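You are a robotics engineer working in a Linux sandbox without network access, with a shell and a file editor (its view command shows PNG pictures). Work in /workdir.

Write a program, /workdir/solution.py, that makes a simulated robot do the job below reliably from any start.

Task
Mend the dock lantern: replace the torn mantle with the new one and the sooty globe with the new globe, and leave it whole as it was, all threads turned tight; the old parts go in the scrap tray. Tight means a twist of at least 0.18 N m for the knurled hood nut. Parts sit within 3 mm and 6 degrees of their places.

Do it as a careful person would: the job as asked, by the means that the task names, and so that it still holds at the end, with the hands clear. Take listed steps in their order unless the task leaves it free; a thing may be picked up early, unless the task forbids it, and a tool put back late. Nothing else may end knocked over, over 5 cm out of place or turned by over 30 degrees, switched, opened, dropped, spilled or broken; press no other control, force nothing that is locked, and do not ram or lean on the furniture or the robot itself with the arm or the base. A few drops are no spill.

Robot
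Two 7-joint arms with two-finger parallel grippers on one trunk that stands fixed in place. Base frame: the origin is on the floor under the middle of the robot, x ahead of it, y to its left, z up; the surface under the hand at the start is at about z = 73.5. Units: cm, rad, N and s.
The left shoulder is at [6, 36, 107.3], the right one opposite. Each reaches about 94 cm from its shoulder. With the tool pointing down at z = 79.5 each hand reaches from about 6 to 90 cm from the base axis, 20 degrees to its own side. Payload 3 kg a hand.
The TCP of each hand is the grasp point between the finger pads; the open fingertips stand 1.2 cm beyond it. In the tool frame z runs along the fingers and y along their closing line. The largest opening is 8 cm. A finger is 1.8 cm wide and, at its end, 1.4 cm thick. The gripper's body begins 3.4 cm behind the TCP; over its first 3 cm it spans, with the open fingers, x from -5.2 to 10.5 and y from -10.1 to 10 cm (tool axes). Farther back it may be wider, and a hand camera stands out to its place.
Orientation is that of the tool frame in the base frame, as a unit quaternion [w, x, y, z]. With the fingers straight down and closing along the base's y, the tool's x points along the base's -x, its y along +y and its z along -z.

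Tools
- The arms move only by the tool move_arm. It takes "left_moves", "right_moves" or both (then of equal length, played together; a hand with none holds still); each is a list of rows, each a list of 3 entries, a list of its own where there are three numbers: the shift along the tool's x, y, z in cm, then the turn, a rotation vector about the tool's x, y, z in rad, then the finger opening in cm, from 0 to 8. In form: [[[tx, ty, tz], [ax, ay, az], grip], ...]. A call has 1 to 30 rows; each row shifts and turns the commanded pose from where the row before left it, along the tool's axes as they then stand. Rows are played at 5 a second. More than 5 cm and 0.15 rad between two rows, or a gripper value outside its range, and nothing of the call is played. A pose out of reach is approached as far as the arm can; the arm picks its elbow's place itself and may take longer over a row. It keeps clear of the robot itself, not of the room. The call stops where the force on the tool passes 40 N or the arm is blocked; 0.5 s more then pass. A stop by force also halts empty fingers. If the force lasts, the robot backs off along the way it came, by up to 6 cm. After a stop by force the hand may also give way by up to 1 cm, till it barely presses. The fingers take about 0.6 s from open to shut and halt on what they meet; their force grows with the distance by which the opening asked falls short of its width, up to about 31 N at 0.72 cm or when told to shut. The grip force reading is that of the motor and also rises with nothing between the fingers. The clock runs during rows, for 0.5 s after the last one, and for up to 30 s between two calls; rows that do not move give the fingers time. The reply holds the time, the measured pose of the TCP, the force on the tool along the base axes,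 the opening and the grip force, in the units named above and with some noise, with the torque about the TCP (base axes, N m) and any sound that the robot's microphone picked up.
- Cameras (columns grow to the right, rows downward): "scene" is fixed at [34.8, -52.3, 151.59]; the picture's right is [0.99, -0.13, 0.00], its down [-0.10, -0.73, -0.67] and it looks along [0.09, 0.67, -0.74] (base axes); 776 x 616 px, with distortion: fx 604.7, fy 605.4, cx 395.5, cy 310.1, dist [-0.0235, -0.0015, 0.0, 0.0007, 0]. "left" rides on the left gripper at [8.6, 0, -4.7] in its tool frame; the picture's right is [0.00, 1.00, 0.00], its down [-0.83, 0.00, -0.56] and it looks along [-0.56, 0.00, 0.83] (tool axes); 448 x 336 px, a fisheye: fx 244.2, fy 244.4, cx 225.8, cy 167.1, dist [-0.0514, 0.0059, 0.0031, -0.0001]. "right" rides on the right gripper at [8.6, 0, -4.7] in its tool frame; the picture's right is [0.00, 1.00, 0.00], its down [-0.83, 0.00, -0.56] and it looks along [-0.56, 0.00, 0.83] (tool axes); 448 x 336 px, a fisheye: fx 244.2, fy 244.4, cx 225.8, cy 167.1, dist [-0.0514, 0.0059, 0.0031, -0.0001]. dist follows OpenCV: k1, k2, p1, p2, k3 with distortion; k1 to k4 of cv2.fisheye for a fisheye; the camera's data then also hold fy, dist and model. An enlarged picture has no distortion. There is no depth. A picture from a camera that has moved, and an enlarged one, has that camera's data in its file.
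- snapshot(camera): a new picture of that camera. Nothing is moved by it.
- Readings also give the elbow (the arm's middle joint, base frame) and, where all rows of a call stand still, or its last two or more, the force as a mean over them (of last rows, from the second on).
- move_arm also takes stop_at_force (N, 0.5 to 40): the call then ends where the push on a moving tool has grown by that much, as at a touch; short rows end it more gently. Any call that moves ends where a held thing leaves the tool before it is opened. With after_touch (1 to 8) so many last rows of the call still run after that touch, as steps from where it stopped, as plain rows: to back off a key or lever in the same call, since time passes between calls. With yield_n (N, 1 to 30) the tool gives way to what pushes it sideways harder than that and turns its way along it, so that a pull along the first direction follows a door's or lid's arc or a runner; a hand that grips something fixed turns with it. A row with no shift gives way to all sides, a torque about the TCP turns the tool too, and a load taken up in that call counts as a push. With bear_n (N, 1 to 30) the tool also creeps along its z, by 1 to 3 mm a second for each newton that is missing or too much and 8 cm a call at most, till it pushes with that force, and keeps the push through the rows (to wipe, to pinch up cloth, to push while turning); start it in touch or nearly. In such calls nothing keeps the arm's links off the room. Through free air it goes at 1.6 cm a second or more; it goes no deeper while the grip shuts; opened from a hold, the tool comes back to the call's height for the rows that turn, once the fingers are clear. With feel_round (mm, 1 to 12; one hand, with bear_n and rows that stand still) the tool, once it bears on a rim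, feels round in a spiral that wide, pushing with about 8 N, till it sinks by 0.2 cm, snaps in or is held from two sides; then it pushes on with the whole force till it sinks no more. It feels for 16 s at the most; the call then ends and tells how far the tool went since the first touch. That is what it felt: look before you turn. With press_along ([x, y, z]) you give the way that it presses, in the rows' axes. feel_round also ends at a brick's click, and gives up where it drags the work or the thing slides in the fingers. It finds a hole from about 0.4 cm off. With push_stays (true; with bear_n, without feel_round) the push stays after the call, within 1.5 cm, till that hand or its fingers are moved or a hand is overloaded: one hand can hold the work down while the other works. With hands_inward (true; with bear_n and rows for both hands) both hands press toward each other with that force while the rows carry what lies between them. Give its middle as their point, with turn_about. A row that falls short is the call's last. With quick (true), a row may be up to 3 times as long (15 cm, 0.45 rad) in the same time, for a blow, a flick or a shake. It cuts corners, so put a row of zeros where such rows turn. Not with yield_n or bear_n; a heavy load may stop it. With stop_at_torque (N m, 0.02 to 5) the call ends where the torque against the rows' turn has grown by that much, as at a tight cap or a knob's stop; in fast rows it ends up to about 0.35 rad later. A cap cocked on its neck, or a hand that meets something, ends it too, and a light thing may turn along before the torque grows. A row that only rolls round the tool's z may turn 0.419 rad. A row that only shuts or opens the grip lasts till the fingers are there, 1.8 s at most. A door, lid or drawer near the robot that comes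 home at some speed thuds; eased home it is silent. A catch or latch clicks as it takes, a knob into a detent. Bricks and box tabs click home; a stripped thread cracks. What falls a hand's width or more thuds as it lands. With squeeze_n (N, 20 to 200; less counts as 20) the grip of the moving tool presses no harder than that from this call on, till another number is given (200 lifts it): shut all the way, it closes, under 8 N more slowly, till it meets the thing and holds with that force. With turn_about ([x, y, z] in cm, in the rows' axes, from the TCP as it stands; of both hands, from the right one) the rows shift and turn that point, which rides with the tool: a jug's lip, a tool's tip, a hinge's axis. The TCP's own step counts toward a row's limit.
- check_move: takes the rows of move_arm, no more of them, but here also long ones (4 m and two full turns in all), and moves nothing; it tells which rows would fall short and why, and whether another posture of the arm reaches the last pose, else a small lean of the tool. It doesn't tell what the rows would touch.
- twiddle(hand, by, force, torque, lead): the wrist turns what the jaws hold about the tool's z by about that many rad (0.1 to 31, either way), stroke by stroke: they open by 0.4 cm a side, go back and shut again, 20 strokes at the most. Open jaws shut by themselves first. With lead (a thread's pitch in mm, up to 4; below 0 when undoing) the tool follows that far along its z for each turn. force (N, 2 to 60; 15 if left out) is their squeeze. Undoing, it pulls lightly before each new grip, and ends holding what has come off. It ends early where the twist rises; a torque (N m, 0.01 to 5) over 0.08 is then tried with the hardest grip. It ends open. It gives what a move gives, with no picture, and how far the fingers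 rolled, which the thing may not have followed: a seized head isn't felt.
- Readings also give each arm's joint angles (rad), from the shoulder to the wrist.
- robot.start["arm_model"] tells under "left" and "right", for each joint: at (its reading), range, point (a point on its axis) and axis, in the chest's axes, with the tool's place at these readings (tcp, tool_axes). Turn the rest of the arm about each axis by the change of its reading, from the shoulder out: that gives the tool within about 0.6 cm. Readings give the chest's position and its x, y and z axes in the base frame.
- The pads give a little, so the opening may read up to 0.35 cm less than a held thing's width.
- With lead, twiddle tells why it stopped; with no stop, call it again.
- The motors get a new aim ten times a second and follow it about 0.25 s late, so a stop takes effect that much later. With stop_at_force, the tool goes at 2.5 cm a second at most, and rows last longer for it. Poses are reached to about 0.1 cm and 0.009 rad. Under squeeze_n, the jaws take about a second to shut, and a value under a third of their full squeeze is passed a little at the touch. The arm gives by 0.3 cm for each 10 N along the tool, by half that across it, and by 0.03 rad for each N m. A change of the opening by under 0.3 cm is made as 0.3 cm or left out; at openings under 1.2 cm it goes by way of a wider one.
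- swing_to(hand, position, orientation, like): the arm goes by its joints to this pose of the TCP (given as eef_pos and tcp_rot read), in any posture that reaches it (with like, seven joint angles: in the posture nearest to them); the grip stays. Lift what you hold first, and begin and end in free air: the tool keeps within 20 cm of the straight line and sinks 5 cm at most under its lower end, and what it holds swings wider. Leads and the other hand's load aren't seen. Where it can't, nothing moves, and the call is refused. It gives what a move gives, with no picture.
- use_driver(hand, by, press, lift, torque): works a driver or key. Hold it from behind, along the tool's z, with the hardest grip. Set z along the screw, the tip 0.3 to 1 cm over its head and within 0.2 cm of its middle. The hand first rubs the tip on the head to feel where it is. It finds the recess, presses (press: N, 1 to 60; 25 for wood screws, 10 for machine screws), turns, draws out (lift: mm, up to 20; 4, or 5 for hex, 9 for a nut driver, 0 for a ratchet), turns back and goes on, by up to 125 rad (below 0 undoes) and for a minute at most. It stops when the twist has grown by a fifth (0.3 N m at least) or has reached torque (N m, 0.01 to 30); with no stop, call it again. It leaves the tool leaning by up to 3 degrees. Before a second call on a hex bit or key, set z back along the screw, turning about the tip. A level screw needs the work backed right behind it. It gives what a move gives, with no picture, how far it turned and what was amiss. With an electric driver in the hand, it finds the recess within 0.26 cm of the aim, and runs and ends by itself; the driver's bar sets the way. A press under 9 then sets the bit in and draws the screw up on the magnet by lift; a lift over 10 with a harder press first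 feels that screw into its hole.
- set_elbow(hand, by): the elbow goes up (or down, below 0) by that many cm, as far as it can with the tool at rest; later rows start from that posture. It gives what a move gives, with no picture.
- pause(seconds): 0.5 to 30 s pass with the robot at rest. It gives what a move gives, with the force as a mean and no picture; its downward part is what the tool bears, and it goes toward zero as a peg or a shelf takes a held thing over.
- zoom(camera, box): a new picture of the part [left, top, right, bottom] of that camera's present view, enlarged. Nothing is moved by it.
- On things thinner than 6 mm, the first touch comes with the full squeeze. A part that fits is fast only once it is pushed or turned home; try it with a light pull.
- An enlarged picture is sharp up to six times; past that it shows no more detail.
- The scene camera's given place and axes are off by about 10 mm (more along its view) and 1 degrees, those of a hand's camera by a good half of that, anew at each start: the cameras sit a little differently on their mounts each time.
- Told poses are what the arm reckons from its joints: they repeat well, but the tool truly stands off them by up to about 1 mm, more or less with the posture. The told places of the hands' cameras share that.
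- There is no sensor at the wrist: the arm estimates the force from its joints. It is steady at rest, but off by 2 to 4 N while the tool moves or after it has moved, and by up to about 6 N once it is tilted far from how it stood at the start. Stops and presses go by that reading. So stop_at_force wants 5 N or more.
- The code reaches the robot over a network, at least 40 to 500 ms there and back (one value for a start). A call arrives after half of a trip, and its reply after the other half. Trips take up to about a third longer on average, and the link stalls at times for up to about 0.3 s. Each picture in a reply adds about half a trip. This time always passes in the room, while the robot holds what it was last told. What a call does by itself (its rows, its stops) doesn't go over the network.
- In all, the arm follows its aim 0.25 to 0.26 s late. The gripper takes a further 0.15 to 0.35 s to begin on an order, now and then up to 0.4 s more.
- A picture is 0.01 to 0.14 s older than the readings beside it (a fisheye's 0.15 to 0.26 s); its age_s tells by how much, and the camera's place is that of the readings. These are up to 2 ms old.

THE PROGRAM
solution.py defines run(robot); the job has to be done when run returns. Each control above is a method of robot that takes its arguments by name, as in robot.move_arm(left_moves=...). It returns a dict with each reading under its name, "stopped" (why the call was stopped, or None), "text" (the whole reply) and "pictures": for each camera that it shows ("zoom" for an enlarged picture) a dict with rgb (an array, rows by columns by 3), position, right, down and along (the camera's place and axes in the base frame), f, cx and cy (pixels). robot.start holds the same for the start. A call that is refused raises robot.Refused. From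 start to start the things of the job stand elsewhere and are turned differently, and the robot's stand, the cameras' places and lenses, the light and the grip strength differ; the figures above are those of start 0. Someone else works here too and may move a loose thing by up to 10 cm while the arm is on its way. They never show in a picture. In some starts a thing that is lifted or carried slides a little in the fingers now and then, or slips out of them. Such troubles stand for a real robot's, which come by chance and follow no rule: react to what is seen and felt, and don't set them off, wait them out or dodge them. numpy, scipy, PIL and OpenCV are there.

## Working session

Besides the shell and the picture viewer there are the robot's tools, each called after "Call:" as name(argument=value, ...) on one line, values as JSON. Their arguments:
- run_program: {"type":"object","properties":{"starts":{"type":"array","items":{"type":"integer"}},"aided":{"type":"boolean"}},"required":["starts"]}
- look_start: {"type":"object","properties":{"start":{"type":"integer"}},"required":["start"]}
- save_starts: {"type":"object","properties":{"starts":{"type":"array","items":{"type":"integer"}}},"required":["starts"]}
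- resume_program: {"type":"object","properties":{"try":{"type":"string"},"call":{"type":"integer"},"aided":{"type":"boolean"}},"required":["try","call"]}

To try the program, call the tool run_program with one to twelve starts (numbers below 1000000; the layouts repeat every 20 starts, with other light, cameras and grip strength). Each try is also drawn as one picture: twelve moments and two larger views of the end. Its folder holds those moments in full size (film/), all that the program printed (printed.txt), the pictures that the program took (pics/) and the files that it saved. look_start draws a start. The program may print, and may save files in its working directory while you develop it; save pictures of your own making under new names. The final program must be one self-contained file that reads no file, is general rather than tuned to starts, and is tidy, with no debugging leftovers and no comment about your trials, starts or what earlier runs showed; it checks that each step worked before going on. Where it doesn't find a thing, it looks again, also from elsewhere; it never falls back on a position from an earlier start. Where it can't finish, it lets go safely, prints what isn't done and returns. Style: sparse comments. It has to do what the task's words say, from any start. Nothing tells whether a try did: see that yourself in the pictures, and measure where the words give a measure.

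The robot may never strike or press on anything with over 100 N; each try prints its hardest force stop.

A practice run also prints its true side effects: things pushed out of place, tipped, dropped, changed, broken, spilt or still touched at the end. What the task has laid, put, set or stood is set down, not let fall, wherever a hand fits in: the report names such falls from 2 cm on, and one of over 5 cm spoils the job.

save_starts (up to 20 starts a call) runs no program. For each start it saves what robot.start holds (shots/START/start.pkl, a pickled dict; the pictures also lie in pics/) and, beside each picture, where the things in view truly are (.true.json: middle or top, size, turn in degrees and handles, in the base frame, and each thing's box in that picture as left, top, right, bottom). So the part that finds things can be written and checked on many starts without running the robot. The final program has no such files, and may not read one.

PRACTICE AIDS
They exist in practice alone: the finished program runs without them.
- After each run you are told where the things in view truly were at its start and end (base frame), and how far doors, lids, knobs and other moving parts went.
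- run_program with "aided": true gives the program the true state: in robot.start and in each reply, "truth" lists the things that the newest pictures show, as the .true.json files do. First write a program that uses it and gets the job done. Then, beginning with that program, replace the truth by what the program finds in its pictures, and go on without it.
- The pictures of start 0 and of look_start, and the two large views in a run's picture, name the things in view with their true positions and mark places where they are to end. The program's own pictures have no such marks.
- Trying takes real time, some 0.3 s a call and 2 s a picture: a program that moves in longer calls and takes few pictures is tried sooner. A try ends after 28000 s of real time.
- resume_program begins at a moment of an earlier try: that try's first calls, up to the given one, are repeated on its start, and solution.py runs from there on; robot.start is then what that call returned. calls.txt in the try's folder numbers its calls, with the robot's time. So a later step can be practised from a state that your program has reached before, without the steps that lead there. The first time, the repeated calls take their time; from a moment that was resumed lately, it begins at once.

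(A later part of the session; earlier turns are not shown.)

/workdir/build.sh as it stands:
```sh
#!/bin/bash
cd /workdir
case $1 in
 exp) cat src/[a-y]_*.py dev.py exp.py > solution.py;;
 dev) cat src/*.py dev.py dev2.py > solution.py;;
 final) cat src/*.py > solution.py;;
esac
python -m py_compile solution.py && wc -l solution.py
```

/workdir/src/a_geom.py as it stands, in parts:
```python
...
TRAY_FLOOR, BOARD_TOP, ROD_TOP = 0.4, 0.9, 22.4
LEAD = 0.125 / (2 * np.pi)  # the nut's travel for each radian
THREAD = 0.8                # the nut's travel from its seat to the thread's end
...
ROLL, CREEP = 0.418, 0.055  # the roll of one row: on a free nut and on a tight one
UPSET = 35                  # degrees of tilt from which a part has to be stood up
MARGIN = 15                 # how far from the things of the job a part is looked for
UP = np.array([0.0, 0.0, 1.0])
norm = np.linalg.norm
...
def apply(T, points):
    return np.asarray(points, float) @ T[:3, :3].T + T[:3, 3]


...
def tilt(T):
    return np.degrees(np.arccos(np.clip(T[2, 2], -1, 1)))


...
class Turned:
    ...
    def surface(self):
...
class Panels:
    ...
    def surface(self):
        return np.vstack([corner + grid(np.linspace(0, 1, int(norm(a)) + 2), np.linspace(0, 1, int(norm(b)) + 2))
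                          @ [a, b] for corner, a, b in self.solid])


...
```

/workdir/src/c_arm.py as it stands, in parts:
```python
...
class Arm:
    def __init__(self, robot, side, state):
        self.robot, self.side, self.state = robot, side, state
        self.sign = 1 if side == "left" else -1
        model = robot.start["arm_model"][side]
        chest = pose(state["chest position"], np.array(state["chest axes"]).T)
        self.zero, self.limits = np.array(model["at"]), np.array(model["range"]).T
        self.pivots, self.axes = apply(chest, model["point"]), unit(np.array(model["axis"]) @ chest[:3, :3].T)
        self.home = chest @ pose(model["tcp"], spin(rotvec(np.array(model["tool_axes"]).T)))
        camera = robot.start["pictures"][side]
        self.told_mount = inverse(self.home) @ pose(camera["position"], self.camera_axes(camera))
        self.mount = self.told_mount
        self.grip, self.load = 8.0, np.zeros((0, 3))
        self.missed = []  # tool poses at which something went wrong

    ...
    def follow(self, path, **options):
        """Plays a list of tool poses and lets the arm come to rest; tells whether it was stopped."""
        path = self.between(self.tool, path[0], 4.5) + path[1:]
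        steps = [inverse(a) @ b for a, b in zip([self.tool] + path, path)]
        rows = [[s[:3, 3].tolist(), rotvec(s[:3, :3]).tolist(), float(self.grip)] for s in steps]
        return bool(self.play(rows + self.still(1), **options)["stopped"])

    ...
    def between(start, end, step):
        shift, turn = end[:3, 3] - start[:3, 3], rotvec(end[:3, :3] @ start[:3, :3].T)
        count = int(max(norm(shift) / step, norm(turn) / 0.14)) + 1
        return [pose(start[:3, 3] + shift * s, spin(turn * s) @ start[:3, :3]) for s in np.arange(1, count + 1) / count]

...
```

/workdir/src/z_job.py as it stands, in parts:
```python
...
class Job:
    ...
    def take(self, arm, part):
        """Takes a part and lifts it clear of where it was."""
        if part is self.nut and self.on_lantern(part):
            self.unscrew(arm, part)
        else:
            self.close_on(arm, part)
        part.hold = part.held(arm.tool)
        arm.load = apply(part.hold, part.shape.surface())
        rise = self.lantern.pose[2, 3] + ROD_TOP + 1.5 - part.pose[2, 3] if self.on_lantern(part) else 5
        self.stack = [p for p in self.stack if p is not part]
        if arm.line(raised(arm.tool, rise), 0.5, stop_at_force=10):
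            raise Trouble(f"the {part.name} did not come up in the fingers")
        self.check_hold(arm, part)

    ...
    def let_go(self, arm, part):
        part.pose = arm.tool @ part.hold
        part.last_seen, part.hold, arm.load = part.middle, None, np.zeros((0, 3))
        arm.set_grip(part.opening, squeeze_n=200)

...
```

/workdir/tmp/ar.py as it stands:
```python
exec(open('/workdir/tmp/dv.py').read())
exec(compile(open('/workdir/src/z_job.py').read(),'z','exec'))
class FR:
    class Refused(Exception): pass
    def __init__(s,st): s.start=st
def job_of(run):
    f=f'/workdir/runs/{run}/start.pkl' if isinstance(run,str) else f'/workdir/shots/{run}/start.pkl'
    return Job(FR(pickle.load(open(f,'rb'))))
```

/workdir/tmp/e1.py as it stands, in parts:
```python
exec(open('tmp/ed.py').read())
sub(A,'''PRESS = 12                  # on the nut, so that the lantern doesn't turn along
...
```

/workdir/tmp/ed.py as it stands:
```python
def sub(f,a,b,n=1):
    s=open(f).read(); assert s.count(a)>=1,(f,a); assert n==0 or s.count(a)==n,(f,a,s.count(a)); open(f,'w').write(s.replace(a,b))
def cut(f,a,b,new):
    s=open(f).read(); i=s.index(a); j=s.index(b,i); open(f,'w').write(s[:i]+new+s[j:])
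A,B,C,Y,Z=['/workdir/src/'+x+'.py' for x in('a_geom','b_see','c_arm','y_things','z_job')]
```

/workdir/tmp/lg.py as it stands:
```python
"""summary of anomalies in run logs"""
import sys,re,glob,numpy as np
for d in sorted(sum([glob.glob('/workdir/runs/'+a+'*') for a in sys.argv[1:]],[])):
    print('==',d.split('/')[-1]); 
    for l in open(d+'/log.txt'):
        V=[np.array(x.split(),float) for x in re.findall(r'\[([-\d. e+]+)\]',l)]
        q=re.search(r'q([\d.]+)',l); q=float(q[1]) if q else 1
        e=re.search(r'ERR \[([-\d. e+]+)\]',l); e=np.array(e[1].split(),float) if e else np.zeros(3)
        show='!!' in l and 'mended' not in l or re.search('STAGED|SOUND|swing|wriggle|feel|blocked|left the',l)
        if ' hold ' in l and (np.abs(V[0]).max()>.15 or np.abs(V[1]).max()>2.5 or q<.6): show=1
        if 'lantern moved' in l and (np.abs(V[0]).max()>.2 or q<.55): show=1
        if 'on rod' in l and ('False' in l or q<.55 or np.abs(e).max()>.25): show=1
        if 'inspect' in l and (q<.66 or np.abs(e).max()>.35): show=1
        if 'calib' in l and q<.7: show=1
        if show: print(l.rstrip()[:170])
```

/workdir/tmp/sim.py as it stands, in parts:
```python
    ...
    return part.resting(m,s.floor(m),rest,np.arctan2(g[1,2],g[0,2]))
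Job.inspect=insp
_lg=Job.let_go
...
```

Call:
resume_program(try="040_start200", call=411, aided=true)

```text
start 200: the program ran to its end; ended at 749 s after 9 calls; force stops 0; side effects: none; picture: runs/046_start200/film.png
truly, at the start (base frame, cm): dock lantern middle [40.2, 14.7, 84.7], turned -100.0 degrees; new mantle middle [55.0, 41.9, 77.2], turned 49.0 degrees; new globe middle [45.4, 39.6, 78.4], turned 39.0 degrees; lantern hood middle [40.2, 14.6, 92.5], turned -100.0 degrees; knurled hood nut middle [40.2, 14.6, 95.7], turned -100.0 degrees; sooty globe middle [40.2, 14.6, 87.2], turned -100.0 degrees; dock scrap top [48.5, -11.6, 73.9], turned -65.0 degrees; scrap tray middle [48.5, -11.6, 75.0], turned -65.0 degrees; lantern spares board middle [51.3, 38.0, 74.9], turned -78.0 degrees
truly, at the end (base frame, cm): dock lantern middle [40.3, 14.8, 84.7], turned -100.0 degrees; new mantle middle [40.2, 14.8, 86.0], turned 8.0 degrees; new globe middle [40.2, 14.7, 87.2], turned 29.0 degrees; lantern hood middle [40.2, 14.7, 92.5], turned -161.0 degrees; knurled hood nut middle [62.9, 11.6, 74.9], turned 12.0 degrees; torn mantle middle [46.2, -7.6, 76.7], turned 51.0 degrees; sooty globe middle [50.1, -15.4, 77.9], turned -140.0 degrees; dock scrap top [48.5, -11.6, 73.9], turned -65.0 degrees; lantern leaflet middle [81.4, 17.6, 86.8], turned -84.0 degrees; scrap tray middle [48.5, -11.6, 75.0], turned -65.0 degrees; lantern spares board middle [51.3, 38.0, 74.9], turned -78.0 degrees
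```

```bash
cd /workdir && cat runs/046_start200/log.txt | cut -c1-200
```

```text
 742.5 #343 v-1 before [64.76 15.62 79.8 ] 2.15 ([64.7, 15.6, 79.8], 16.0, 91)
 744.7 #344 v-1     move_arm  [65.18 10.5  79.49]  stopped in row 7 (right hand): the held thing left the tool; the commanded pose is now the measured one
 744.7 #345 v-1 after True [65.18 10.5  79.49] 0.0 ([63.1, 11.6, 74.9], 12.0, 90)
 746.0 #347 v-1 later [65.18 10.49 79.47] 0.0 ([62.9, 11.6, 74.9], 12.0, 90)
 747.3 #349 v-1 later [65.18 10.49 79.47] 0.0 ([62.9, 11.6, 74.9], 12.0, 90)
 748.6 #351 v-1 later [65.17 10.49 79.47] 0.0 ([62.9, 11.6, 74.9], 12.0, 90)
```

```bash
cd /workdir && python - <<'EOF'
exec(open('tmp/ed.py').read())
sub(C,"        self.grip, self.load = 8.0, np.zeros((0, 3))\n","        self.grip, self.load, self.pace = 8.0, np.zeros((0, 3)), FREE_PACE\n")
sub(C,"        path = self.between(self.tool, path[0], 4.5) + path[1:]\n","        path = [T for a, b in zip([self.tool] + path, path) for T in self.between(a, b, self.pace)]\n")
sub(A,"UPSET = 35 ","FREE_PACE, LOAD_PACE = 4.5, 2.0  # the shift of one row\nUPSET = 35 ")
sub(Z,"""        arm.load = apply(part.hold, part.shape.surface())
        rise =""","""        arm.load = apply(part.hold, part.shape.surface())
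        arm.pace = LOAD_PACE if tilt(part.pose) < UPSET else 0.4 * LOAD_PACE  # let fall, a lying part rolls far
        rise =""")
sub(Z,"        part.last_seen, part.hold, arm.load = part.middle, None, np.zeros((0, 3))\n","        part.last_seen, part.hold = part.middle, None\n        arm.load, arm.pace = np.zeros((0, 3)), FREE_PACE\n")
s=open(A).read()
i=s.index('LEAD = 0.125'); j=s.index('UP = np.array')
lines=[l.split('  #') for l in s[i:j].strip().split('\n')]
w=max(len(a.rstrip()) for a,b in lines)
open(A,'w').write(s[:i]+''.join(a.rstrip().ljust(w)+'  #'+b+'\n' for a,b in lines)+s[j:])
EOF
sed -n 8,24p src/a_geom.py; awk 'length>120' src/*.py; ./build.sh dev; export OMP_NUM_THREADS=1 OPENBLAS_NUM_THREADS=1; timeout 500 python tmp/sim.py 0/0 3/0 8/0 10/0 17/0 5/0| cut -c1-200
```

```text
from scipy.spatial.transform import Rotation

TABLE = 73.5
TRAY_FLOOR, BOARD_TOP, ROD_TOP = 0.4, 0.9, 22.4
LEAD = 0.125 / (2 * np.pi)       # the nut's travel for each radian
THREAD = 0.8                     # the nut's travel from its seat to the thread's end
TIGHT = 0.25                     # N m
PRESS, FIRM_PRESS = 12, 19       # on the nut, so that the lantern doesn't turn along
ROLL, CREEP = 0.418, 0.055       # the roll of one row: on a free nut and on a tight one
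FREE_PACE, LOAD_PACE = 4.5, 2.0  # the shift of one row
UPSET = 35                       # degrees of tilt from which a part has to be stood up
MARGIN = 15                      # how far from the things of the job a part is looked for
UP = np.array([0.0, 0.0, 1.0])
norm = np.linalg.norm


# ---- geometry: a pose is a 4 x 4 matrix ----
1600 solution.py
0/0 11s: OK
3/0 10s: OK
8/0 12s: SHORT 21.5 burner head q [-2.46 -0.48  2.86  2.44  1.12 -0.51  2.08] | SHORT 34.0 burner head q [-2.86 -0.39  2.86  0.76  2.86 -0.58 -0.45] | swing burner head | OK
10/0 11s: OK
17/0 11s: OK
5/0 11s: OK
```

```bash
cd /workdir && sed -n '/MOVE torn mantle/,/MOVE new mantle/p;/MOVE burner head fit_on/,/MOVE hood fit_on/p' runs/040_start203/log.txt | cut -c1-200; tail -8 runs/040_start208/log.txt | cut -c1-200
```

```text
 357.1 #201 v35 MOVE torn mantle scrap
 360.3 #203 v36   lantern moved [-0.01  0.   -0.  ] [0.8  0.8  0.83] q0.83
 377.1 #215 v36  closed torn mantle 2.06 20.3 hd 149 lean 52 [0.35 0.91 0.33 1.29 0.55 1.44 0.94]
 378.6 #216 v36     touch [54.13 11.54 91.53] [-1.9, -7.1, 1.3] ): the held thing left the tool; the comma
 378.6 #216 v36 !! Trying again, as the torn mantle did not come up in the fingers.
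 381.4 #218 v36  let go torn mantle [53.95 11.61 88.43] tilt 0.4 hd 149 lean 52 [0.34 0.87 0.33 1.3  0.55 1.46 0.95]
 392.3 #222 v37  on rod torn mantle True [53.97 11.6  85.97] tilt 0.0 [ 0.76  0.61 -0.01] q0.76
 397.4 #224 v38   lantern moved [ 0.08 -0.02 -0.  ] [0.77 0.77 0.75] q0.77
 410.9 #232 v38  closed torn mantle 2.04 21.0 hd 100 lean 52 [0.26 0.6  0.45 1.91 1.19 0.61 1.  ]
 413.0 #233 v38     touch [54.08 11.45 93.13] [-0.1, -2.6, 2.4] ): the held thing left the tool; the comma
 413.0 #233 v38 !! Trying again, as the torn mantle did not come up in the fingers.
 416.1 #235 v38  let go torn mantle [53.99 11.65 90.05] tilt 0.1 hd 100 lean 52 [0.26 0.51 0.45 1.93 1.16 0.65 1.08]
 426.9 #238 v39  on rod torn mantle True [54.05 11.59 85.97] tilt 0.0 [ 0.77  0.77 -0.04] q0.77
 431.8 #240 v40   lantern moved [-0.09 -0.11 -0.  ] [0.77 0.82 0.81] q0.82
 447.0 #249 v40  closed torn mantle 2.06 20.7 hd -70 lean 52 [ 0.85  1.    0.24  1.07 -0.87  1.76 -0.73]
 453.6 #251 v41   hold torn mantle w 2.06 d [0.05 0.01 0.08] [-0.6  -0.45 -0.  ] q0.86  0.7
 458.4 #254 v42   tray [ 52.68 -14.91  73.5 ] tilt 0.0 q0.89
 462.0 #256 v43   hold torn mantle w 2.04 d [ 0.   -0.   -0.02] [-0.15 -0.08 -0.  ] q0.83  0.2
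 466.1 #258 v43     touch [ 51.85 -10.49  79.67] [-0.1, 0.2, -0.4] d): the force on the tool changed by as mu
 467.2 #259 v43  let go torn mantle [ 51.84 -10.68  76.75] tilt 0.5 hd -68 lean 52 [ 0.56  0.66  0.2   1.97 -1.    1.27 -0.49]
 470.4 #262 v44   inspect torn mantle [ 51.83 -10.7   76.7 ] tilt 0.0 q0.95
 473.0 #264 v45   tray [ 53.08 -15.03  73.5 ] tilt 0.0 q0.93
 477.6 #265 v45 MOVE new mantle fit_on
 630.1 #358 v62 MOVE burner head fit_on
 635.1 #360 v63   inspect burner head [65.59  3.6  74.54] tilt 0.0 q0.87
 639.2 #363 v64   inspect burner head [65.54  3.63 74.54] tilt 0.0 q0.90
 644.7 #367 v64  closed burner head 2.92 42.0 hd 90 lean 40 [0.3  0.93 0.27 1.61 0.97 0.5  1.15]
 647.7 #369 v65   hold burner head w 2.92 d [ 0.05  0.03 -0.05] [-0.06  0.07  0.  ] q0.91  0.1
 649.9 #370 v65    SOUND heard: thud
 649.9 #370 v65     move_arm  [59.76  4.7  93.08]  stopped in row 5 (right hand): the held thing left the tool; the commanded pose is now the measured one
 649.9 #370 v65 !! Trying again, as the right arm was stopped: stopped in row 5 (right hand): the held thing left the tool; the commanded pose is now the measured one.
 652.2 #372 v65  let go burner head [59.81  4.68 91.84] tilt 0.6 hd 102 lean 40 [0.31 0.5  0.26 1.85 0.82 0.76 1.28]
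 658.4 #373 v65  find burner head [59.81  4.68 91.84]
 666.4 #377 v67   inspect burner head [65.68  6.56 74.77] tilt 60.3 q0.77
 669.5 #379 v68   inspect burner head [65.77  6.5  74.74] tilt 60.3 q0.75
 675.1 #382 v69   inspect burner head [65.71  6.55 74.89] tilt 60.3 q0.76
 683.0 #387 v69  closed burner head 2.16 42.3 hd 143 lean 35 [0.35 1.28 0.27 0.87 0.3  1.29 0.98]
 686.0 #389 v70   hold burner head w 2.16 d [0. 0. 0.] [0. 0. 0.] q0.22  60.3
 690.1 #391 v71   hold burner head w 2.16 d [0. 0. 0.] [0. 0. 0.] q0.23  57.9
 694.5 #393 v71     touch [65.63  3.46 75.36] [1.0, -0.3, 2.1] d): the force on the tool changed by as mu
 695.6 #394 v71  let go burner head [65.62  3.47 74.91] tilt 57.7 hd 90 lean 33 [0.31 0.93 0.29 1.65 0.74 0.36 1.37]
 698.8 #397 v72   inspect burner head [65.71  3.24 74.95] tilt 89.8 q0.79
 714.2 #403 v73   inspect burner head [65.7   3.19 74.92] tilt 90.3 q0.84
 719.7 #406 v74   inspect burner head [65.7   3.17 74.95] tilt 90.2 q0.81
 728.2 #412 v74  closed burner head 2.96 42.2 hd -2 lean 12 [ 0.29  1.14  0.41  1.15 -0.29  1.09 -2.44]
 731.2 #414 v75   hold burner head w 2.96 d [-0.    0.03  0.02] [-0.06  0.18  0.  ] q0.84  90.0
 739.6 #418 v76   hold burner head w 2.96 d [-0.02  0.01 -0.08] [-0.    0.25  0.  ] q0.92  22.8
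 743.7 #420 v76     touch [46.26  1.95 75.44] [1.5, -0.1, 1.5] d): the force on the tool changed by as mu
 744.9 #421 v76  let go burner head [46.07  1.97 74.8 ] tilt 22.7 hd -20 lean 55 [ 0.68  0.7   0.29  2.11 -1.67  1.06 -0.45]
 748.4 #424 v77   inspect burner head [45.22  2.29 74.55] tilt 0.0 q0.95
 753.3 #428 v78   inspect burner head [45.22  2.31 74.54] tilt 0.0 q0.91
 757.4 #431 v79   inspect burner head [45.23  2.29 74.51] tilt 0.0 q0.89
 765.6 #438 v79  closed burner head 3.04 42.2 hd -10 lean 40 [ 0.56  0.62  0.29  2.17 -1.71  0.72 -0.62]
 768.6 #440 v80   hold burner head w 3.04 d [-0.01  0.03  0.02] [-0.03 -0.31 -0.  ] q0.89  0.3
 771.4 #442 v81   hold burner head w 3.04 d [ 0.    0.   -0.02] [-0.05  0.02  0.  ] q0.83  0.2
 771.4 #443 v82   lantern moved [ 0.01  0.1  -0.  ] [0.84 0.84 0.84] q0.84
 785.2 #450 v82     touch [53.98 11.6  91.3 ] [-0.3, -0.7, -0.1] d): the force on the tool changed by as mu
 786.7 #451 v82  let go burner head [54.01 11.56 90.23] tilt 0.3 hd -10 lean 40 [ 0.55  0.52  0.36  1.88 -1.27  0.79 -1.18]
 790.4 #454 v83  on rod burner head True [54.01 11.54 90.2 ] tilt 0.0 [0.93 0.94 0.01] q0.94
 790.4 #454 v83 MOVE hood fit_on
 896.4 #462 v72    twist 0.06 0.14 True [56.83  5.13 96.17] [-3.9, 0.4, 2.5] [0.02, -0.33, -0.18] 35.3 
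 900.6 #464 v72    twist 0.06 0.54 False [57.    5.29 95.82] [-2.5, 0.6, 18.2] [-0.52, -0.22, 0.11] 35.8 
 911.8 #472 v72    twist 0.06 0.10 True [56.74  5.3  96.21] [-3.1, -0.5, 1.7] [0.23, -0.33, -0.19] 36.1 
 916.0 #474 v72    twist 0.06 0.52 False [56.86  5.31 95.8 ] [-0.5, -2.5, 18.3] [-0.13, 0.03, 0.4] 36.3 
 918.0 #475 v72  let go hood nut [56.99  5.31 95.35] tilt 1.6 hd -12 lean 0 [ 0.18  0.51  0.58  1.76 -0.33  0.97 -2.05]
 921.7 #478 v73   lantern moved [-0.06  0.31 -0.  ] [0.61 0.61 0.37] q0.61
 921.7 #479 v74  on rod hood nut True [56.79  5.37 95.69] tilt 0.0 [0.73 0.12 0.15] q0.73
 928.5 #480 v74 !! The lantern is mended.
```

Call:
run_program(starts=[210,211,212,213,214,215,216,217,218,219])

```text
start 210: the program ran to its end; ended at 792 s after 457 calls; force stops 0; side effects: none; picture: runs/047_start210/film.png
truly, at the start (base frame, cm): dock lantern middle [39.5, -2.4, 84.7], turned -113.0 degrees; new mantle middle [52.0, 14.2, 77.2], turned 81.0 degrees; new globe middle [51.5, 22.6, 78.4], turned -171.0 degrees; lantern hood middle [39.5, -2.5, 92.5], turned -113.0 degrees; knurled hood nut middle [39.5, -2.5, 95.7], turned -113.0 degrees; sooty globe middle [39.5, -2.5, 87.2], turned -113.0 degrees; dock scrap top [53.9, -39.2, 73.9], turned -97.0 degrees; scrap tray middle [53.9, -39.2, 75.0], turned -97.0 degrees; lantern spares board middle [54.7, 17.5, 74.9], turned -86.0 degrees; lantern leaflet middle [81.6, -4.9, 86.8], turned -87.0 degrees
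truly, at the end (base frame, cm): dock lantern middle [39.4, -2.2, 84.7], turned -116.0 degrees; new mantle middle [39.4, -2.3, 86.0], turned 58.0 degrees; new globe middle [39.4, -2.3, 87.2], turned -153.0 degrees; lantern hood middle [39.4, -2.2, 92.5], turned -142.0 degrees; knurled hood nut middle [39.4, -2.2, 95.7], turned -105.0 degrees; torn mantle middle [54.6, -35.0, 76.7], turned -103.0 degrees; sooty globe middle [53.4, -43.4, 77.9], turned -105.0 degrees; dock scrap top [53.9, -39.2, 73.9], turned -97.0 degrees; scrap tray middle [53.9, -39.2, 75.0], turned -97.0 degrees
792 The lantern is mended.

start 211: the program ran to its end; ended at 854 s after 494 calls; force stops 0; side effects: none; picture: runs/047_start211/film.png
truly, at the start (base frame, cm): dock lantern middle [42.5, 9.6, 84.7], turned -72.0 degrees; new mantle middle [48.3, 35.2, 77.2], turned 119.0 degrees; new globe middle [47.4, 47.7, 78.2], turned 3.0 degrees; lantern hood middle [42.5, 9.5, 92.5], turned -72.0 degrees; knurled hood nut middle [42.5, 9.5, 95.7], turned -72.0 degrees; sooty globe middle [42.5, 9.5, 87.2], turned -72.0 degrees; dock scrap top [42.1, -12.9, 73.9], turned -69.0 degrees; lantern spares board middle [46.7, 38.4, 74.9], turned -122.0 degrees; scrap tray middle [42.1, -12.9, 75.0], turned -69.0 degrees
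truly, at the end (base frame, cm): dock lantern middle [42.5, 9.7, 84.7], turned -73.0 degrees; new mantle middle [42.6, 9.6, 86.0], turned 128.0 degrees; new globe middle [42.6, 9.7, 87.2], turned 2.0 degrees; lantern hood middle [42.6, 9.6, 92.5], turned -137.0 degrees; knurled hood nut middle [42.6, 9.6, 95.7], turned -70.0 degrees; torn mantle middle [40.2, -8.8, 76.7], turned 107.0 degrees; sooty globe middle [43.2, -16.8, 77.9], turned -33.0 degrees; dock scrap top [42.1, -12.9, 73.9], turned -69.0 degrees; lantern spares board middle [46.7, 38.4, 74.9], turned -122.0 degrees
854 The lantern is mended.

start 212: the program ran to its end; ended at 1014 s after 553 calls; force stops 0; side effects: none; picture: runs/047_start212/film.png
truly, at the start (base frame, cm): dock lantern middle [52.0, 9.2, 84.7], turned -104.0 degrees; new mantle middle [47.2, 30.0, 75.0], turned 114.0 degrees; new globe middle [61.0, 42.1, 78.4], turned -50.0 degrees; lantern hood middle [52.0, 9.2, 92.5], turned -104.0 degrees; knurled hood nut middle [52.0, 9.2, 95.7], turned -104.0 degrees; sooty globe middle [52.0, 9.2, 87.2], turned -104.0 degrees; dock scrap top [61.0, -15.6, 73.9], turned -113.0 degrees; lantern spares board middle [58.0, 37.9, 74.9], turned -71.0 degrees; scrap tray middle [61.0, -15.6, 75.0], turned -113.0 degrees
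truly, at the end (base frame, cm): dock lantern middle [52.2, 9.4, 84.7], turned -105.0 degrees; new mantle middle [52.2, 9.3, 86.0], turned 96.0 degrees; new globe middle [52.1, 9.3, 87.2], turned -60.0 degrees; lantern hood middle [52.1, 9.3, 92.5], turned -136.0 degrees; knurled hood nut middle [52.1, 9.3, 95.7], turned -166.0 degrees; torn mantle middle [62.8, -11.7, 76.7], turned 176.0 degrees; sooty globe middle [59.5, -19.4, 77.9], turned 176.0 degrees; dock scrap top [61.0, -15.6, 73.9], turned -113.0 degrees
618 Trying again, as the burner head did not come up in the fingers.
1014 The lantern is mended.

start 213: the program ran to its end; ended at 850 s after 470 calls; force stops 0; side effects: none; picture: runs/047_start213/film.png
truly, at the start (base frame, cm): dock lantern middle [41.7, -10.2, 84.7], turned -92.0 degrees; new mantle middle [50.5, 16.8, 77.2], turned -118.0 degrees; new globe middle [44.4, 29.6, 78.2], turned 34.0 degrees; lantern hood middle [41.7, -10.2, 92.5], turned -92.0 degrees; knurled hood nut middle [41.7, -10.2, 95.7], turned -92.0 degrees; sooty globe middle [41.7, -10.2, 87.2], turned -92.0 degrees; dock scrap top [53.9, -33.1, 73.9], turned -89.0 degrees; scrap tray middle [53.9, -33.1, 75.0], turned -89.0 degrees; lantern spares board middle [52.5, 26.1, 74.9], turned -83.0 degrees
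truly, at the end (base frame, cm): dock lantern middle [41.8, -10.1, 84.7], turned -92.0 degrees; new mantle middle [41.8, -10.1, 86.0], turned -166.0 degrees; new globe middle [41.7, -10.1, 87.2], turned -37.0 degrees; lantern hood middle [41.8, -10.1, 92.5], turned -118.0 degrees; knurled hood nut middle [41.8, -10.1, 95.7], turned -57.0 degrees; torn mantle middle [53.7, -28.9, 76.7], turned -8.0 degrees; sooty globe middle [53.6, -37.4, 77.9], turned -163.0 degrees; dock scrap top [53.9, -33.1, 73.9], turned -89.0 degrees; scrap tray middle [53.9, -33.1, 75.0], turned -89.0 degrees
850 The lantern is mended.

start 214: the program ran to its end; ended at 833 s after 467 calls; force stops 0; side effects: none; picture: runs/047_start214/film.png
truly, at the start (base frame, cm): dock lantern middle [37.0, -5.7, 84.7], turned -71.0 degrees; new mantle middle [48.3, 24.4, 77.2], turned 156.0 degrees; new globe middle [38.9, 23.4, 78.4], turned -55.0 degrees; lantern hood middle [37.0, -5.8, 92.5], turned -71.0 degrees; knurled hood nut middle [37.0, -5.8, 95.7], turned -71.0 degrees; sooty globe middle [37.0, -5.8, 87.2], turned -71.0 degrees; dock scrap top [44.1, -31.5, 73.9], turned -80.0 degrees; lantern leaflet middle [70.3, 1.8, 86.8], turned -88.0 degrees; lantern spares board middle [42.3, 20.1, 74.9], turned -92.0 degrees; scrap tray middle [44.1, -31.5, 75.0], turned -80.0 degrees
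truly, at the end (base frame, cm): dock lantern middle [36.9, -5.5, 84.7], turned -73.0 degrees; new mantle middle [36.8, -5.6, 86.0], turned 132.0 degrees; new globe middle [36.8, -5.5, 87.2], turned -48.0 degrees; lantern hood middle [36.9, -5.5, 92.5], turned -66.0 degrees; knurled hood nut middle [36.9, -5.6, 95.7], turned 175.0 degrees; torn mantle middle [43.0, -27.0, 76.7], turned -52.0 degrees; sooty globe middle [44.5, -35.6, 77.9], turned -122.0 degrees; dock scrap top [44.1, -31.5, 73.9], turned -80.0 degrees; scrap tray middle [44.1, -31.5, 75.0], turned -80.0 degrees
833 The lantern is mended.

start 215: the program ran to its end; ended at 931 s after 507 calls; force stops 0; side effects: none; picture: runs/047_start215/film.png
truly, at the start (base frame, cm): dock lantern middle [45.8, 1.1, 84.7], turned -104.0 degrees; new mantle middle [43.6, 24.1, 75.0], turned 114.0 degrees; new globe middle [52.6, 32.8, 78.4], turned -85.0 degrees; lantern hood middle [45.8, 1.0, 92.5], turned -104.0 degrees; knurled hood nut middle [45.8, 1.0, 95.7], turned -104.0 degrees; sooty globe middle [45.8, 1.0, 87.2], turned -104.0 degrees; dock scrap top [49.0, -30.0, 73.9], turned -104.0 degrees; lantern leaflet middle [89.2, 8.2, 86.8], turned -85.0 degrees; lantern spares board middle [58.0, 30.1, 74.9], turned -98.0 degrees; scrap tray middle [49.0, -30.0, 75.0], turned -104.0 degrees
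truly, at the end (base frame, cm): dock lantern middle [45.8, 1.2, 84.7], turned -104.0 degrees; new mantle middle [45.7, 1.1, 86.0], turned 153.0 degrees; new globe middle [45.7, 1.2, 87.2], turned -106.0 degrees; lantern hood middle [45.8, 1.2, 92.5], turned -96.0 degrees; knurled hood nut middle [45.8, 1.2, 95.7], turned -169.0 degrees; torn mantle middle [49.6, -25.9, 76.7], turned -3.0 degrees; sooty globe middle [47.5, -34.1, 77.9], turned -113.0 degrees; dock scrap top [49.0, -30.0, 73.9], turned -104.0 degrees
931 The lantern is mended.

start 216: the program ran to its end; ended at 950 s after 504 calls; force stops 0; side effects: none; picture: runs/047_start216/film.png
truly, at the start (base frame, cm): dock lantern middle [46.8, -0.9, 84.7], turned -87.0 degrees; new mantle middle [55.9, 23.3, 77.2], turned 96.0 degrees; new globe middle [50.9, 36.4, 78.4], turned -52.0 degrees; lantern hood middle [46.8, -0.9, 92.5], turned -87.0 degrees; knurled hood nut middle [46.8, -0.9, 95.7], turned -87.0 degrees; sooty globe middle [46.8, -0.9, 87.2], turned -87.0 degrees; dock scrap top [56.3, -25.4, 73.9], turned -57.0 degrees; lantern spares board middle [53.1, 26.9, 74.9], turned -90.0 degrees; scrap tray middle [56.3, -25.4, 75.0], turned -57.0 degrees; lantern leaflet middle [89.6, 5.6, 86.8], turned -96.0 degrees
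truly, at the end (base frame, cm): dock lantern middle [46.9, -0.7, 84.7], turned -87.0 degrees; new mantle middle [46.9, -0.7, 86.0], turned 65.0 degrees; new globe middle [46.9, -0.7, 87.2], turned -103.0 degrees; lantern hood middle [47.0, -0.8, 92.5], turned 135.0 degrees; knurled hood nut middle [46.9, -0.7, 95.7], turned -50.0 degrees; torn mantle middle [53.4, -21.9, 76.7], turned 64.0 degrees; sooty globe middle [58.1, -29.0, 77.9], turned -118.0 degrees; dock scrap top [56.3, -25.4, 73.9], turned -57.0 degrees
950 The lantern is mended.

start 217: the program ran to its end; ended at 878 s after 453 calls; force stops 0; side effects: none; picture: runs/047_start217/film.png
truly, at the start (base frame, cm): dock lantern middle [44.6, 3.7, 84.7], turned -81.0 degrees; new mantle middle [58.6, 20.0, 77.2], turned 101.0 degrees; new globe middle [58.3, 32.8, 78.2], turned 54.0 degrees; lantern hood middle [44.6, 3.7, 92.5], turned -81.0 degrees; knurled hood nut middle [44.6, 3.7, 95.7], turned -81.0 degrees; sooty globe middle [44.6, 3.7, 87.2], turned -81.0 degrees; dock scrap top [53.3, -27.3, 73.9], turned -57.0 degrees; scrap tray middle [53.3, -27.3, 75.0], turned -57.0 degrees; lantern spares board middle [61.1, 22.0, 74.9], turned -88.0 degrees
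truly, at the end (base frame, cm): dock lantern middle [44.7, 3.8, 84.7], turned -81.0 degrees; new mantle middle [44.7, 3.7, 86.0], turned 82.0 degrees; new globe middle [44.6, 3.8, 87.2], turned 35.0 degrees; lantern hood middle [44.7, 3.8, 92.5], turned -108.0 degrees; knurled hood nut middle [44.7, 3.8, 95.7], turned -38.0 degrees; torn mantle middle [50.8, -23.5, 76.7], turned 8.0 degrees; sooty globe middle [55.7, -31.5, 77.9], turned -131.0 degrees; dock scrap top [53.3, -27.3, 73.9], turned -57.0 degrees
878 The lantern is mended.

start 218: the program ran to its end; ended at 846 s after 487 calls; force stops 0; side effects: none; picture: runs/047_start218/film.png
truly, at the start (base frame, cm): dock lantern middle [51.9, 17.9, 84.7], turned -87.0 degrees; new mantle middle [56.2, 43.4, 77.2], turned 105.0 degrees; new globe middle [68.8, 44.4, 78.4], turned 158.0 degrees; lantern hood middle [51.9, 17.8, 92.5], turned -87.0 degrees; knurled hood nut middle [51.9, 17.8, 95.7], turned -87.0 degrees; sooty globe middle [51.9, 17.8, 87.2], turned -87.0 degrees; dock scrap top [62.8, -20.4, 73.9], turned -84.0 degrees
truly, at the end (base frame, cm): dock lantern middle [52.0, 18.0, 84.7], turned -87.0 degrees; new mantle middle [52.1, 18.0, 86.0], turned 75.0 degrees; new globe middle [51.9, 17.9, 87.2], turned 87.0 degrees; lantern hood middle [52.0, 17.9, 92.5], turned -107.0 degrees; knurled hood nut middle [52.0, 18.0, 95.7], turned -78.0 degrees; torn mantle middle [62.7, -16.1, 76.7], turned 169.0 degrees; sooty globe middle [63.6, -24.7, 77.9], turned -166.0 degrees; dock scrap top [62.8, -20.4, 73.9], turned -84.0 degrees
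846 The lantern is mended.

start 219: the program ran to its end; ended at 973 s after 492 calls; force stops 0; side effects: none; picture: runs/047_start219/film.png
truly, at the start (base frame, cm): dock lantern middle [45.4, -6.7, 84.7], turned -100.0 degrees; new mantle middle [60.9, 11.2, 77.2], turned 88.0 degrees; new globe middle [52.7, 27.3, 78.2], turned -13.0 degrees; lantern hood middle [45.4, -6.7, 92.5], turned -100.0 degrees; knurled hood nut middle [45.4, -6.7, 95.7], turned -100.0 degrees; sooty globe middle [45.4, -6.7, 87.2], turned -100.0 degrees; dock scrap top [50.6, -31.6, 73.9], turned -94.0 degrees; scrap tray middle [50.6, -31.6, 75.0], turned -94.0 degrees
truly, at the end (base frame, cm): dock lantern middle [45.5, -6.6, 84.7], turned -99.0 degrees; new mantle middle [45.5, -6.6, 86.0], turned 69.0 degrees; new globe middle [45.5, -6.6, 87.2], turned -145.0 degrees; lantern hood middle [45.4, -6.6, 92.5], turned -102.0 degrees; knurled hood nut middle [45.5, -6.7, 95.7], turned -121.0 degrees; torn mantle middle [50.5, -27.2, 76.7], turned -79.0 degrees; sooty globe middle [50.0, -35.7, 77.9], turned -90.0 degrees; dock scrap top [50.6, -31.6, 73.9], turned -94.0 degrees; scrap tray middle [50.6, -31.6, 75.0], turned -94.0 degrees
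973 The lantern is mended.
```

```bash
cd /workdir; python tmp/lg.py 047 | cut -c1-170; for d in runs/047*; do echo $d; grep twiddle $d/log.txt | cut -c1-90; sed -n '/MOVE hood nut screw_on/,$p' $d/log.txt | grep twist | awk '{printf "%s/%s/%s ", $5,$6,substr($7,1,1)}'; echo; done
```

```text
== 047_start210
 516.2 #297 v56   hold burner head w 2.92 d [ 0.2   0.   -0.04] [ 0.    0.16 -0.  ] q0.81  0.2
 635.7 #373 v70     move_arm wriggle [39.7  -2.36 96.91]  None
== 047_start211
 572.7 #327 v58     move_arm wriggle [42.64  9.55 96.26]  None
== 047_start212
 461.6 #248 v44   hold new mantle w 1.98 d [ 1.29  0.13 -0.  ] [0.   7.29 0.04] q0.52  107.5
 475.9 #254 v45   hold new mantle w 1.98 d [-1.09 -0.12 -0.82] [-0.22 -2.22 -0.  ] q0.57  8.3
 617.8 #337 v60     touch [ 86.14 -25.79  78.91] [-0.1, -1.5, -0.2] ): the held thing left the tool; the comma
 617.8 #337 v60 !! Trying again, as the burner head did not come up in the fingers.
 681.6 #365 v66   hold burner head w 2.92 d [ 0.03  0.01 -0.47] [-0.01 -0.88 -0.  ] q0.85  1.0
 834.4 #455 v83   hold hood nut w 2.66 d [-0.02 -0.01 -0.34] [-0.03  0.91  0.  ] q0.78  1.0
== 047_start213
 689.5 #383 v70     move_arm wriggle [ 41.72 -10.12  97.02]  None
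== 047_start214
 826.6 #465 v71   lantern moved [-0.28  0.19 -0.  ] [0.58 0.58 0.38] q0.58
== 047_start215
 476.8 #254 v44   hold new mantle w 2.02 d [ 0.21 -0.01 -0.02] [-0.3  -2.95 -0.  ] q0.73  103.0
== 047_start216
 724.5 #381 v70     move_arm wriggle [46.91 -0.86 96.91]  None
== 047_start217
 366.1 #182 v31   hold sooty globe w 0.3 d [-0.04  0.15 -0.88] [-0.21  0.82  0.  ] q0.64  1.2
 378.6 #187 v33   hold sooty globe w 0.3 d [-0.05 -0.17 -0.41] [-0.87 -0.54 -0.  ] q0.90  0.7
== 047_start218
 839.6 #485 v71   lantern moved [-0.06  0.07  0.  ] [0.53 0.53 0.36] q0.53
== 047_start219
 344.5 #164 v28   hold burner head w 2.92 d [ 0.13 -0.   -0.27] [ 0.02 -3.1   0.  ] q0.85  2.9
 539.9 #265 v50   hold new globe w 0.44 d [-0.39 -0.12 -0.47] [-0.5   6.38  0.  ] q0.77  13.8
runs/047_start210
 207.1 #117 v18     twiddle  [39.7  -2.35 97.46] -3.316 it has come off its thread and is 
0.42/4.18/F 0.42/4.17/F 0.42/4.18/F 0.42/4.18/F 0.42/4.18/F 0.42/4.18/F 0.42/4.18/F 0.42/4.18/F 0.10/3.00/F 0.10/1.79/T 0.06/0.53/F 0.06/0.14/T 0.06/0.54/F 0.06/0.03/T 0.06/0.53/F 
runs/047_start211
 216.1 #119 v18     twiddle  [42.54  9.58 97.62] -4.014 it has come off its thread and is 
0.42/4.18/F 0.42/4.18/F 0.42/4.17/F 0.42/4.18/F 0.42/4.18/F 0.42/4.18/F 0.42/4.18/F 0.42/4.19/F 0.10/3.00/F 0.10/1.11/T 0.06/0.54/F 0.06/0.05/T 0.06/0.53/F 0.06/0.04/T 0.06/0.52/F 0.06/0.02/T 0.06/0.53/F 
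runs/047_start212
 219.8 #115 v18     twiddle  [52.09  9.21 97.59] -3.84 it has come off its thread and is s
0.42/4.18/F 0.42/4.18/F 0.42/4.18/F 0.42/4.18/F 0.42/4.18/F 0.42/4.18/F 0.42/4.18/F 0.42/4.18/F 0.10/3.00/F 0.10/1.46/T 0.06/0.53/F 0.06/0.01/T 0.06/0.53/F 0.06/0.00/T 0.06/0.53/F 
runs/047_start213
 234.3 #112 v18     twiddle  [ 41.79 -10.13  97.06] -4.992 None
0.42/4.18/F 0.42/4.19/F 0.42/4.18/F 0.42/4.18/F 0.42/4.18/F 0.42/4.17/F 0.42/4.18/F 0.42/4.18/F 0.10/3.00/F 0.10/1.57/T 0.06/0.53/F 0.06/0.02/T 0.06/0.52/F 0.06/0.03/T 0.06/0.53/F 
runs/047_start214
 216.9 #120 v18     twiddle  [37.14 -5.75 97.49] -3.316 it has come off its thread and is 
0.42/4.18/F 0.42/4.18/F 0.42/4.19/F 0.42/4.18/F 0.42/4.18/F 0.42/4.18/F 0.42/4.18/F 0.42/4.17/F 0.10/3.01/F 0.10/1.19/T 0.06/0.53/F 0.06/0.07/T 0.06/0.53/F 0.06/0.12/T 0.06/0.53/F 0.06/0.18/T 0.06/0.54/F 
runs/047_start215
 227.4 #117 v18     twiddle  [45.82  1.18 97.44] -4.014 it has come off its thread and is 
0.42/4.17/F 0.42/2.72/T 0.06/0.77/F 0.42/4.18/F 0.42/4.18/F 0.42/4.18/F 0.42/4.17/F 0.42/4.18/F 0.42/4.17/F 0.10/3.00/F 0.10/2.33/T 0.06/0.53/F 0.06/0.04/T 0.06/0.51/F 0.06/0.02/T 0.06/0.53/F 
runs/047_start216
 245.4 #121 v18     twiddle  [46.81 -0.94 96.92] -4.992 None
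0.42/4.18/F 0.42/4.18/F 0.42/4.18/F 0.42/4.18/F 0.42/4.18/F 0.42/4.18/F 0.42/2.61/T 0.06/0.14/T 0.06/0.77/F 0.42/4.18/F 0.10/1.92/T 0.06/0.56/F 0.06/0.58/T 0.06/0.55/F 0.06/0.47/T 0.06/0.55/F 0.06/0.63/T 0.06/0.54/F 0.06/0.02/T 0.06/0.52/F 0.06/0.02/T 0.06/0.52/F 
runs/047_start217
 222.4 #108 v18     twiddle  [44.64  3.74 97.48] -3.491 it has come off its thread and is 
0.42/4.18/F 0.42/4.18/F 0.42/4.18/F 0.42/4.18/F 0.42/4.17/F 0.42/4.18/F 0.42/4.18/F 0.42/4.18/F 0.10/3.00/F 0.10/1.37/T 0.06/0.53/F 0.06/0.03/T 0.06/0.52/F 0.06/0.03/T 0.06/0.53/F 
runs/047_start218
 206.5 #111 v18     twiddle  [51.94 17.91 97.57] -3.665 it has come off its thread and is 
0.42/4.18/F 0.42/4.18/F 0.42/4.18/F 0.42/4.18/F 0.42/4.18/F 0.42/4.18/F 0.42/4.18/F 0.42/4.18/F 0.10/0.14/T 0.06/0.76/F 0.10/3.00/F 0.10/1.00/T 0.06/0.54/F 0.06/0.11/T 0.06/0.54/F 0.06/0.10/T 0.06/0.53/F 
runs/047_start219
 231.1 #108 v18     twiddle  [45.41 -6.66 97.56] -3.316 it has come off its thread and is 
0.42/4.18/F 0.42/4.18/F 0.42/4.18/F 0.42/2.05/T 0.06/0.77/F 0.42/4.17/F 0.42/4.18/F 0.42/4.18/F 0.42/4.18/F 0.10/3.00/F 0.10/2.72/T 0.06/0.53/F 0.06/0.02/T 0.06/0.54/F 0.06/0.10/T 0.06/0.54/F 
```

View /workdir/runs/047_start212/film.png

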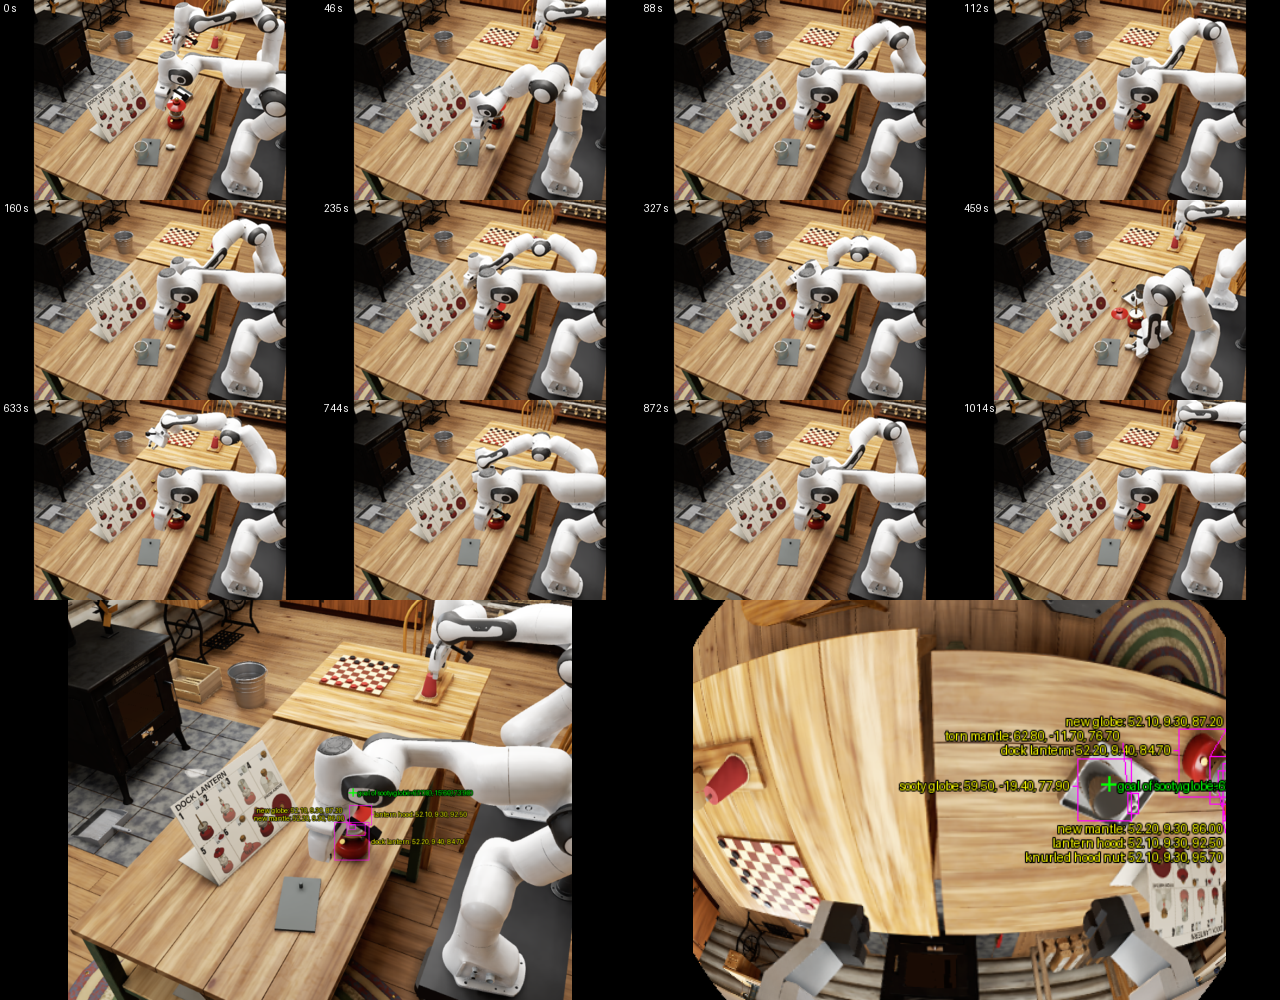

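```bash
cd /workdir && export OMP_NUM_THREADS=1 OPENBLAS_NUM_THREADS=1; sed -n '/twiddle/,+4p' runs/047_start213/log.txt runs/047_start216/log.txt | cut -c1-150; sed -i 's/^Job.inspect=insp/Job.inspect=insp\ndef fnd(s,arm,part,place): part.pose=part.was; s.go_and_watch(arm,part.middle,20,leans=(15,50))\nJob.find=fnd\n_co=Job.close_on\ndef co(s,arm,part): part.was=part.pose; _co(s,arm,part)\nJob.close_on=co\nJob.locate=lambda s,a,p: s.find(a,p,None)/' tmp/sim.py; timeout 570 python tmp/sim.py 1 2 3 > tmp/sim123.txt; grep -c OK tmp/sim123.txt; grep -v "OK$" tmp/sim123.txt | cut -c1-420
```

```text
 234.3 #112 v18     twiddle  [ 41.79 -10.13  97.06] -4.992 None
 239.3 #117 v19   hold hood nut w 2.69 d [-0.1   0.01  0.02] [-0.08  0.52  0.  ] q0.72  0.5
 248.3 #120 v20   hold hood nut w 2.69 d [-0.02 -0.   -0.  ] [-0.03  0.26  0.  ] q0.78  0.2
 252.4 #122 v20     touch [ 71.38 -24.08  75.25] [0.8, -0.9, 0.4] d): the force on the tool changed by as mu
 253.6 #123 v20  let go hood nut [ 71.31 -24.17  74.77] tilt 0.4 hd -120 lean 1 [ 0.14  0.82  0.04  1.71 -0.01  0.6  -0.87]
 245.4 #121 v18     twiddle  [46.81 -0.94 96.92] -4.992 None
 251.3 #126 v19   hold hood nut w 2.73 d [-0.11  0.01  0.06] [ 0.01  0.99 -0.  ] q0.78  1.0
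 261.1 #129 v20   hold hood nut w 2.7 d [ 0.04 -0.01 -0.05] [-0.08  0.51  0.  ] q0.76  0.7
 265.7 #131 v20     touch [ 76.38 -23.87  75.06] [0.6, -2.1, 2.1] d): the force on the tool changed by as mu
 266.9 #132 v20  let go hood nut [ 76.37 -23.93  74.58] tilt 0.0 hd -100 lean 2 [ 0.06  0.96  0.13  1.45 -0.12  0.73 -1.17]
50
4/1 7s: DROP torn mantle 99 at [58.32  8.07] | !! there is no room to take the torn mantle. | !! Stopped, as there is no room to take the torn mantle. Not done: scrapp
14/1 5s: DROP sooty globe 90 at [30.39  8.82] | !! there is no room to take the sooty globe. | !! Stopped, as there is no room to take the sooty globe. Not done: scrapp
0/2 6s: DROP sooty globe 90 at [38.23 28.45] | !! there is no room to take the sooty globe. | SHORT 1.0 sooty globe q [ 0.91  0.9   0.28  0.72 -0.04  1.73  0.77] | !! there is no room to take the sooty globe. | SHORT 1.1 sooty globe q [ 1.15  1.08  0.1   0.37 -0.23  1.92 -0.59] | swing sooty globe | !! Stopped, as there is no room to take the sooty globe. Not done: scrapp
3/2 6s: DROP sooty globe 90 at [58.27 26.34] | !! there is no room to take the sooty globe. | SHORT 1.0 sooty globe q [ 1.    1.15 -0.17  0.31 -0.1   1.62 -1.87] | SHORT 31.7 sooty globe q [ 0.89  1.73  0.    0.1   0.03  3.08 -1.87] | swing sooty globe | !! Stopped, as there is no room to take the sooty globe. Not done: scrapp
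12/2 7s: DROP new mantle 99 at [49.06 23.  ] | !! there is no room to take the new mantle. | !! Stopped, as there is no room to take the new mantle. Not done: fitting
2/3 10s: DROP torn mantle 0 at [37.51 -9.03] | DROP burner head 58 at [92.8  -2.49] | !! there is no room to take the burner head. | !! Stopped, as there is no room to take the burner head. Not done: puttin
8/3 7s: DROP sooty globe 90 at [59.19 20.25] | !! there is no room to take the sooty globe. | !! Stopped, as there is no room to take the sooty globe. Not done: scrapp
12/3 13s: DROP burner head 180 at [ 94.15 -24.54] | !! there is no room to take the burner head. | !! Stopped, as there is no room to take the burner head. Not done: puttin
13/3 13s: DROP torn mantle 99 at [ 52.66 -15.13] | set torn mantle at 99 | DROP hood nut 180 at [ 58.12 -39.19] | !! there is no room to take the hood nut. | !! Stopped, as there is no room to take the hood nut. Not done: screwing 
15/3 7s: DROP new mantle 99 at [40.69 10.13] | !! there is no room to take the new mantle. | !! Stopped, as there is no room to take the new mantle. Not done: fitting
```

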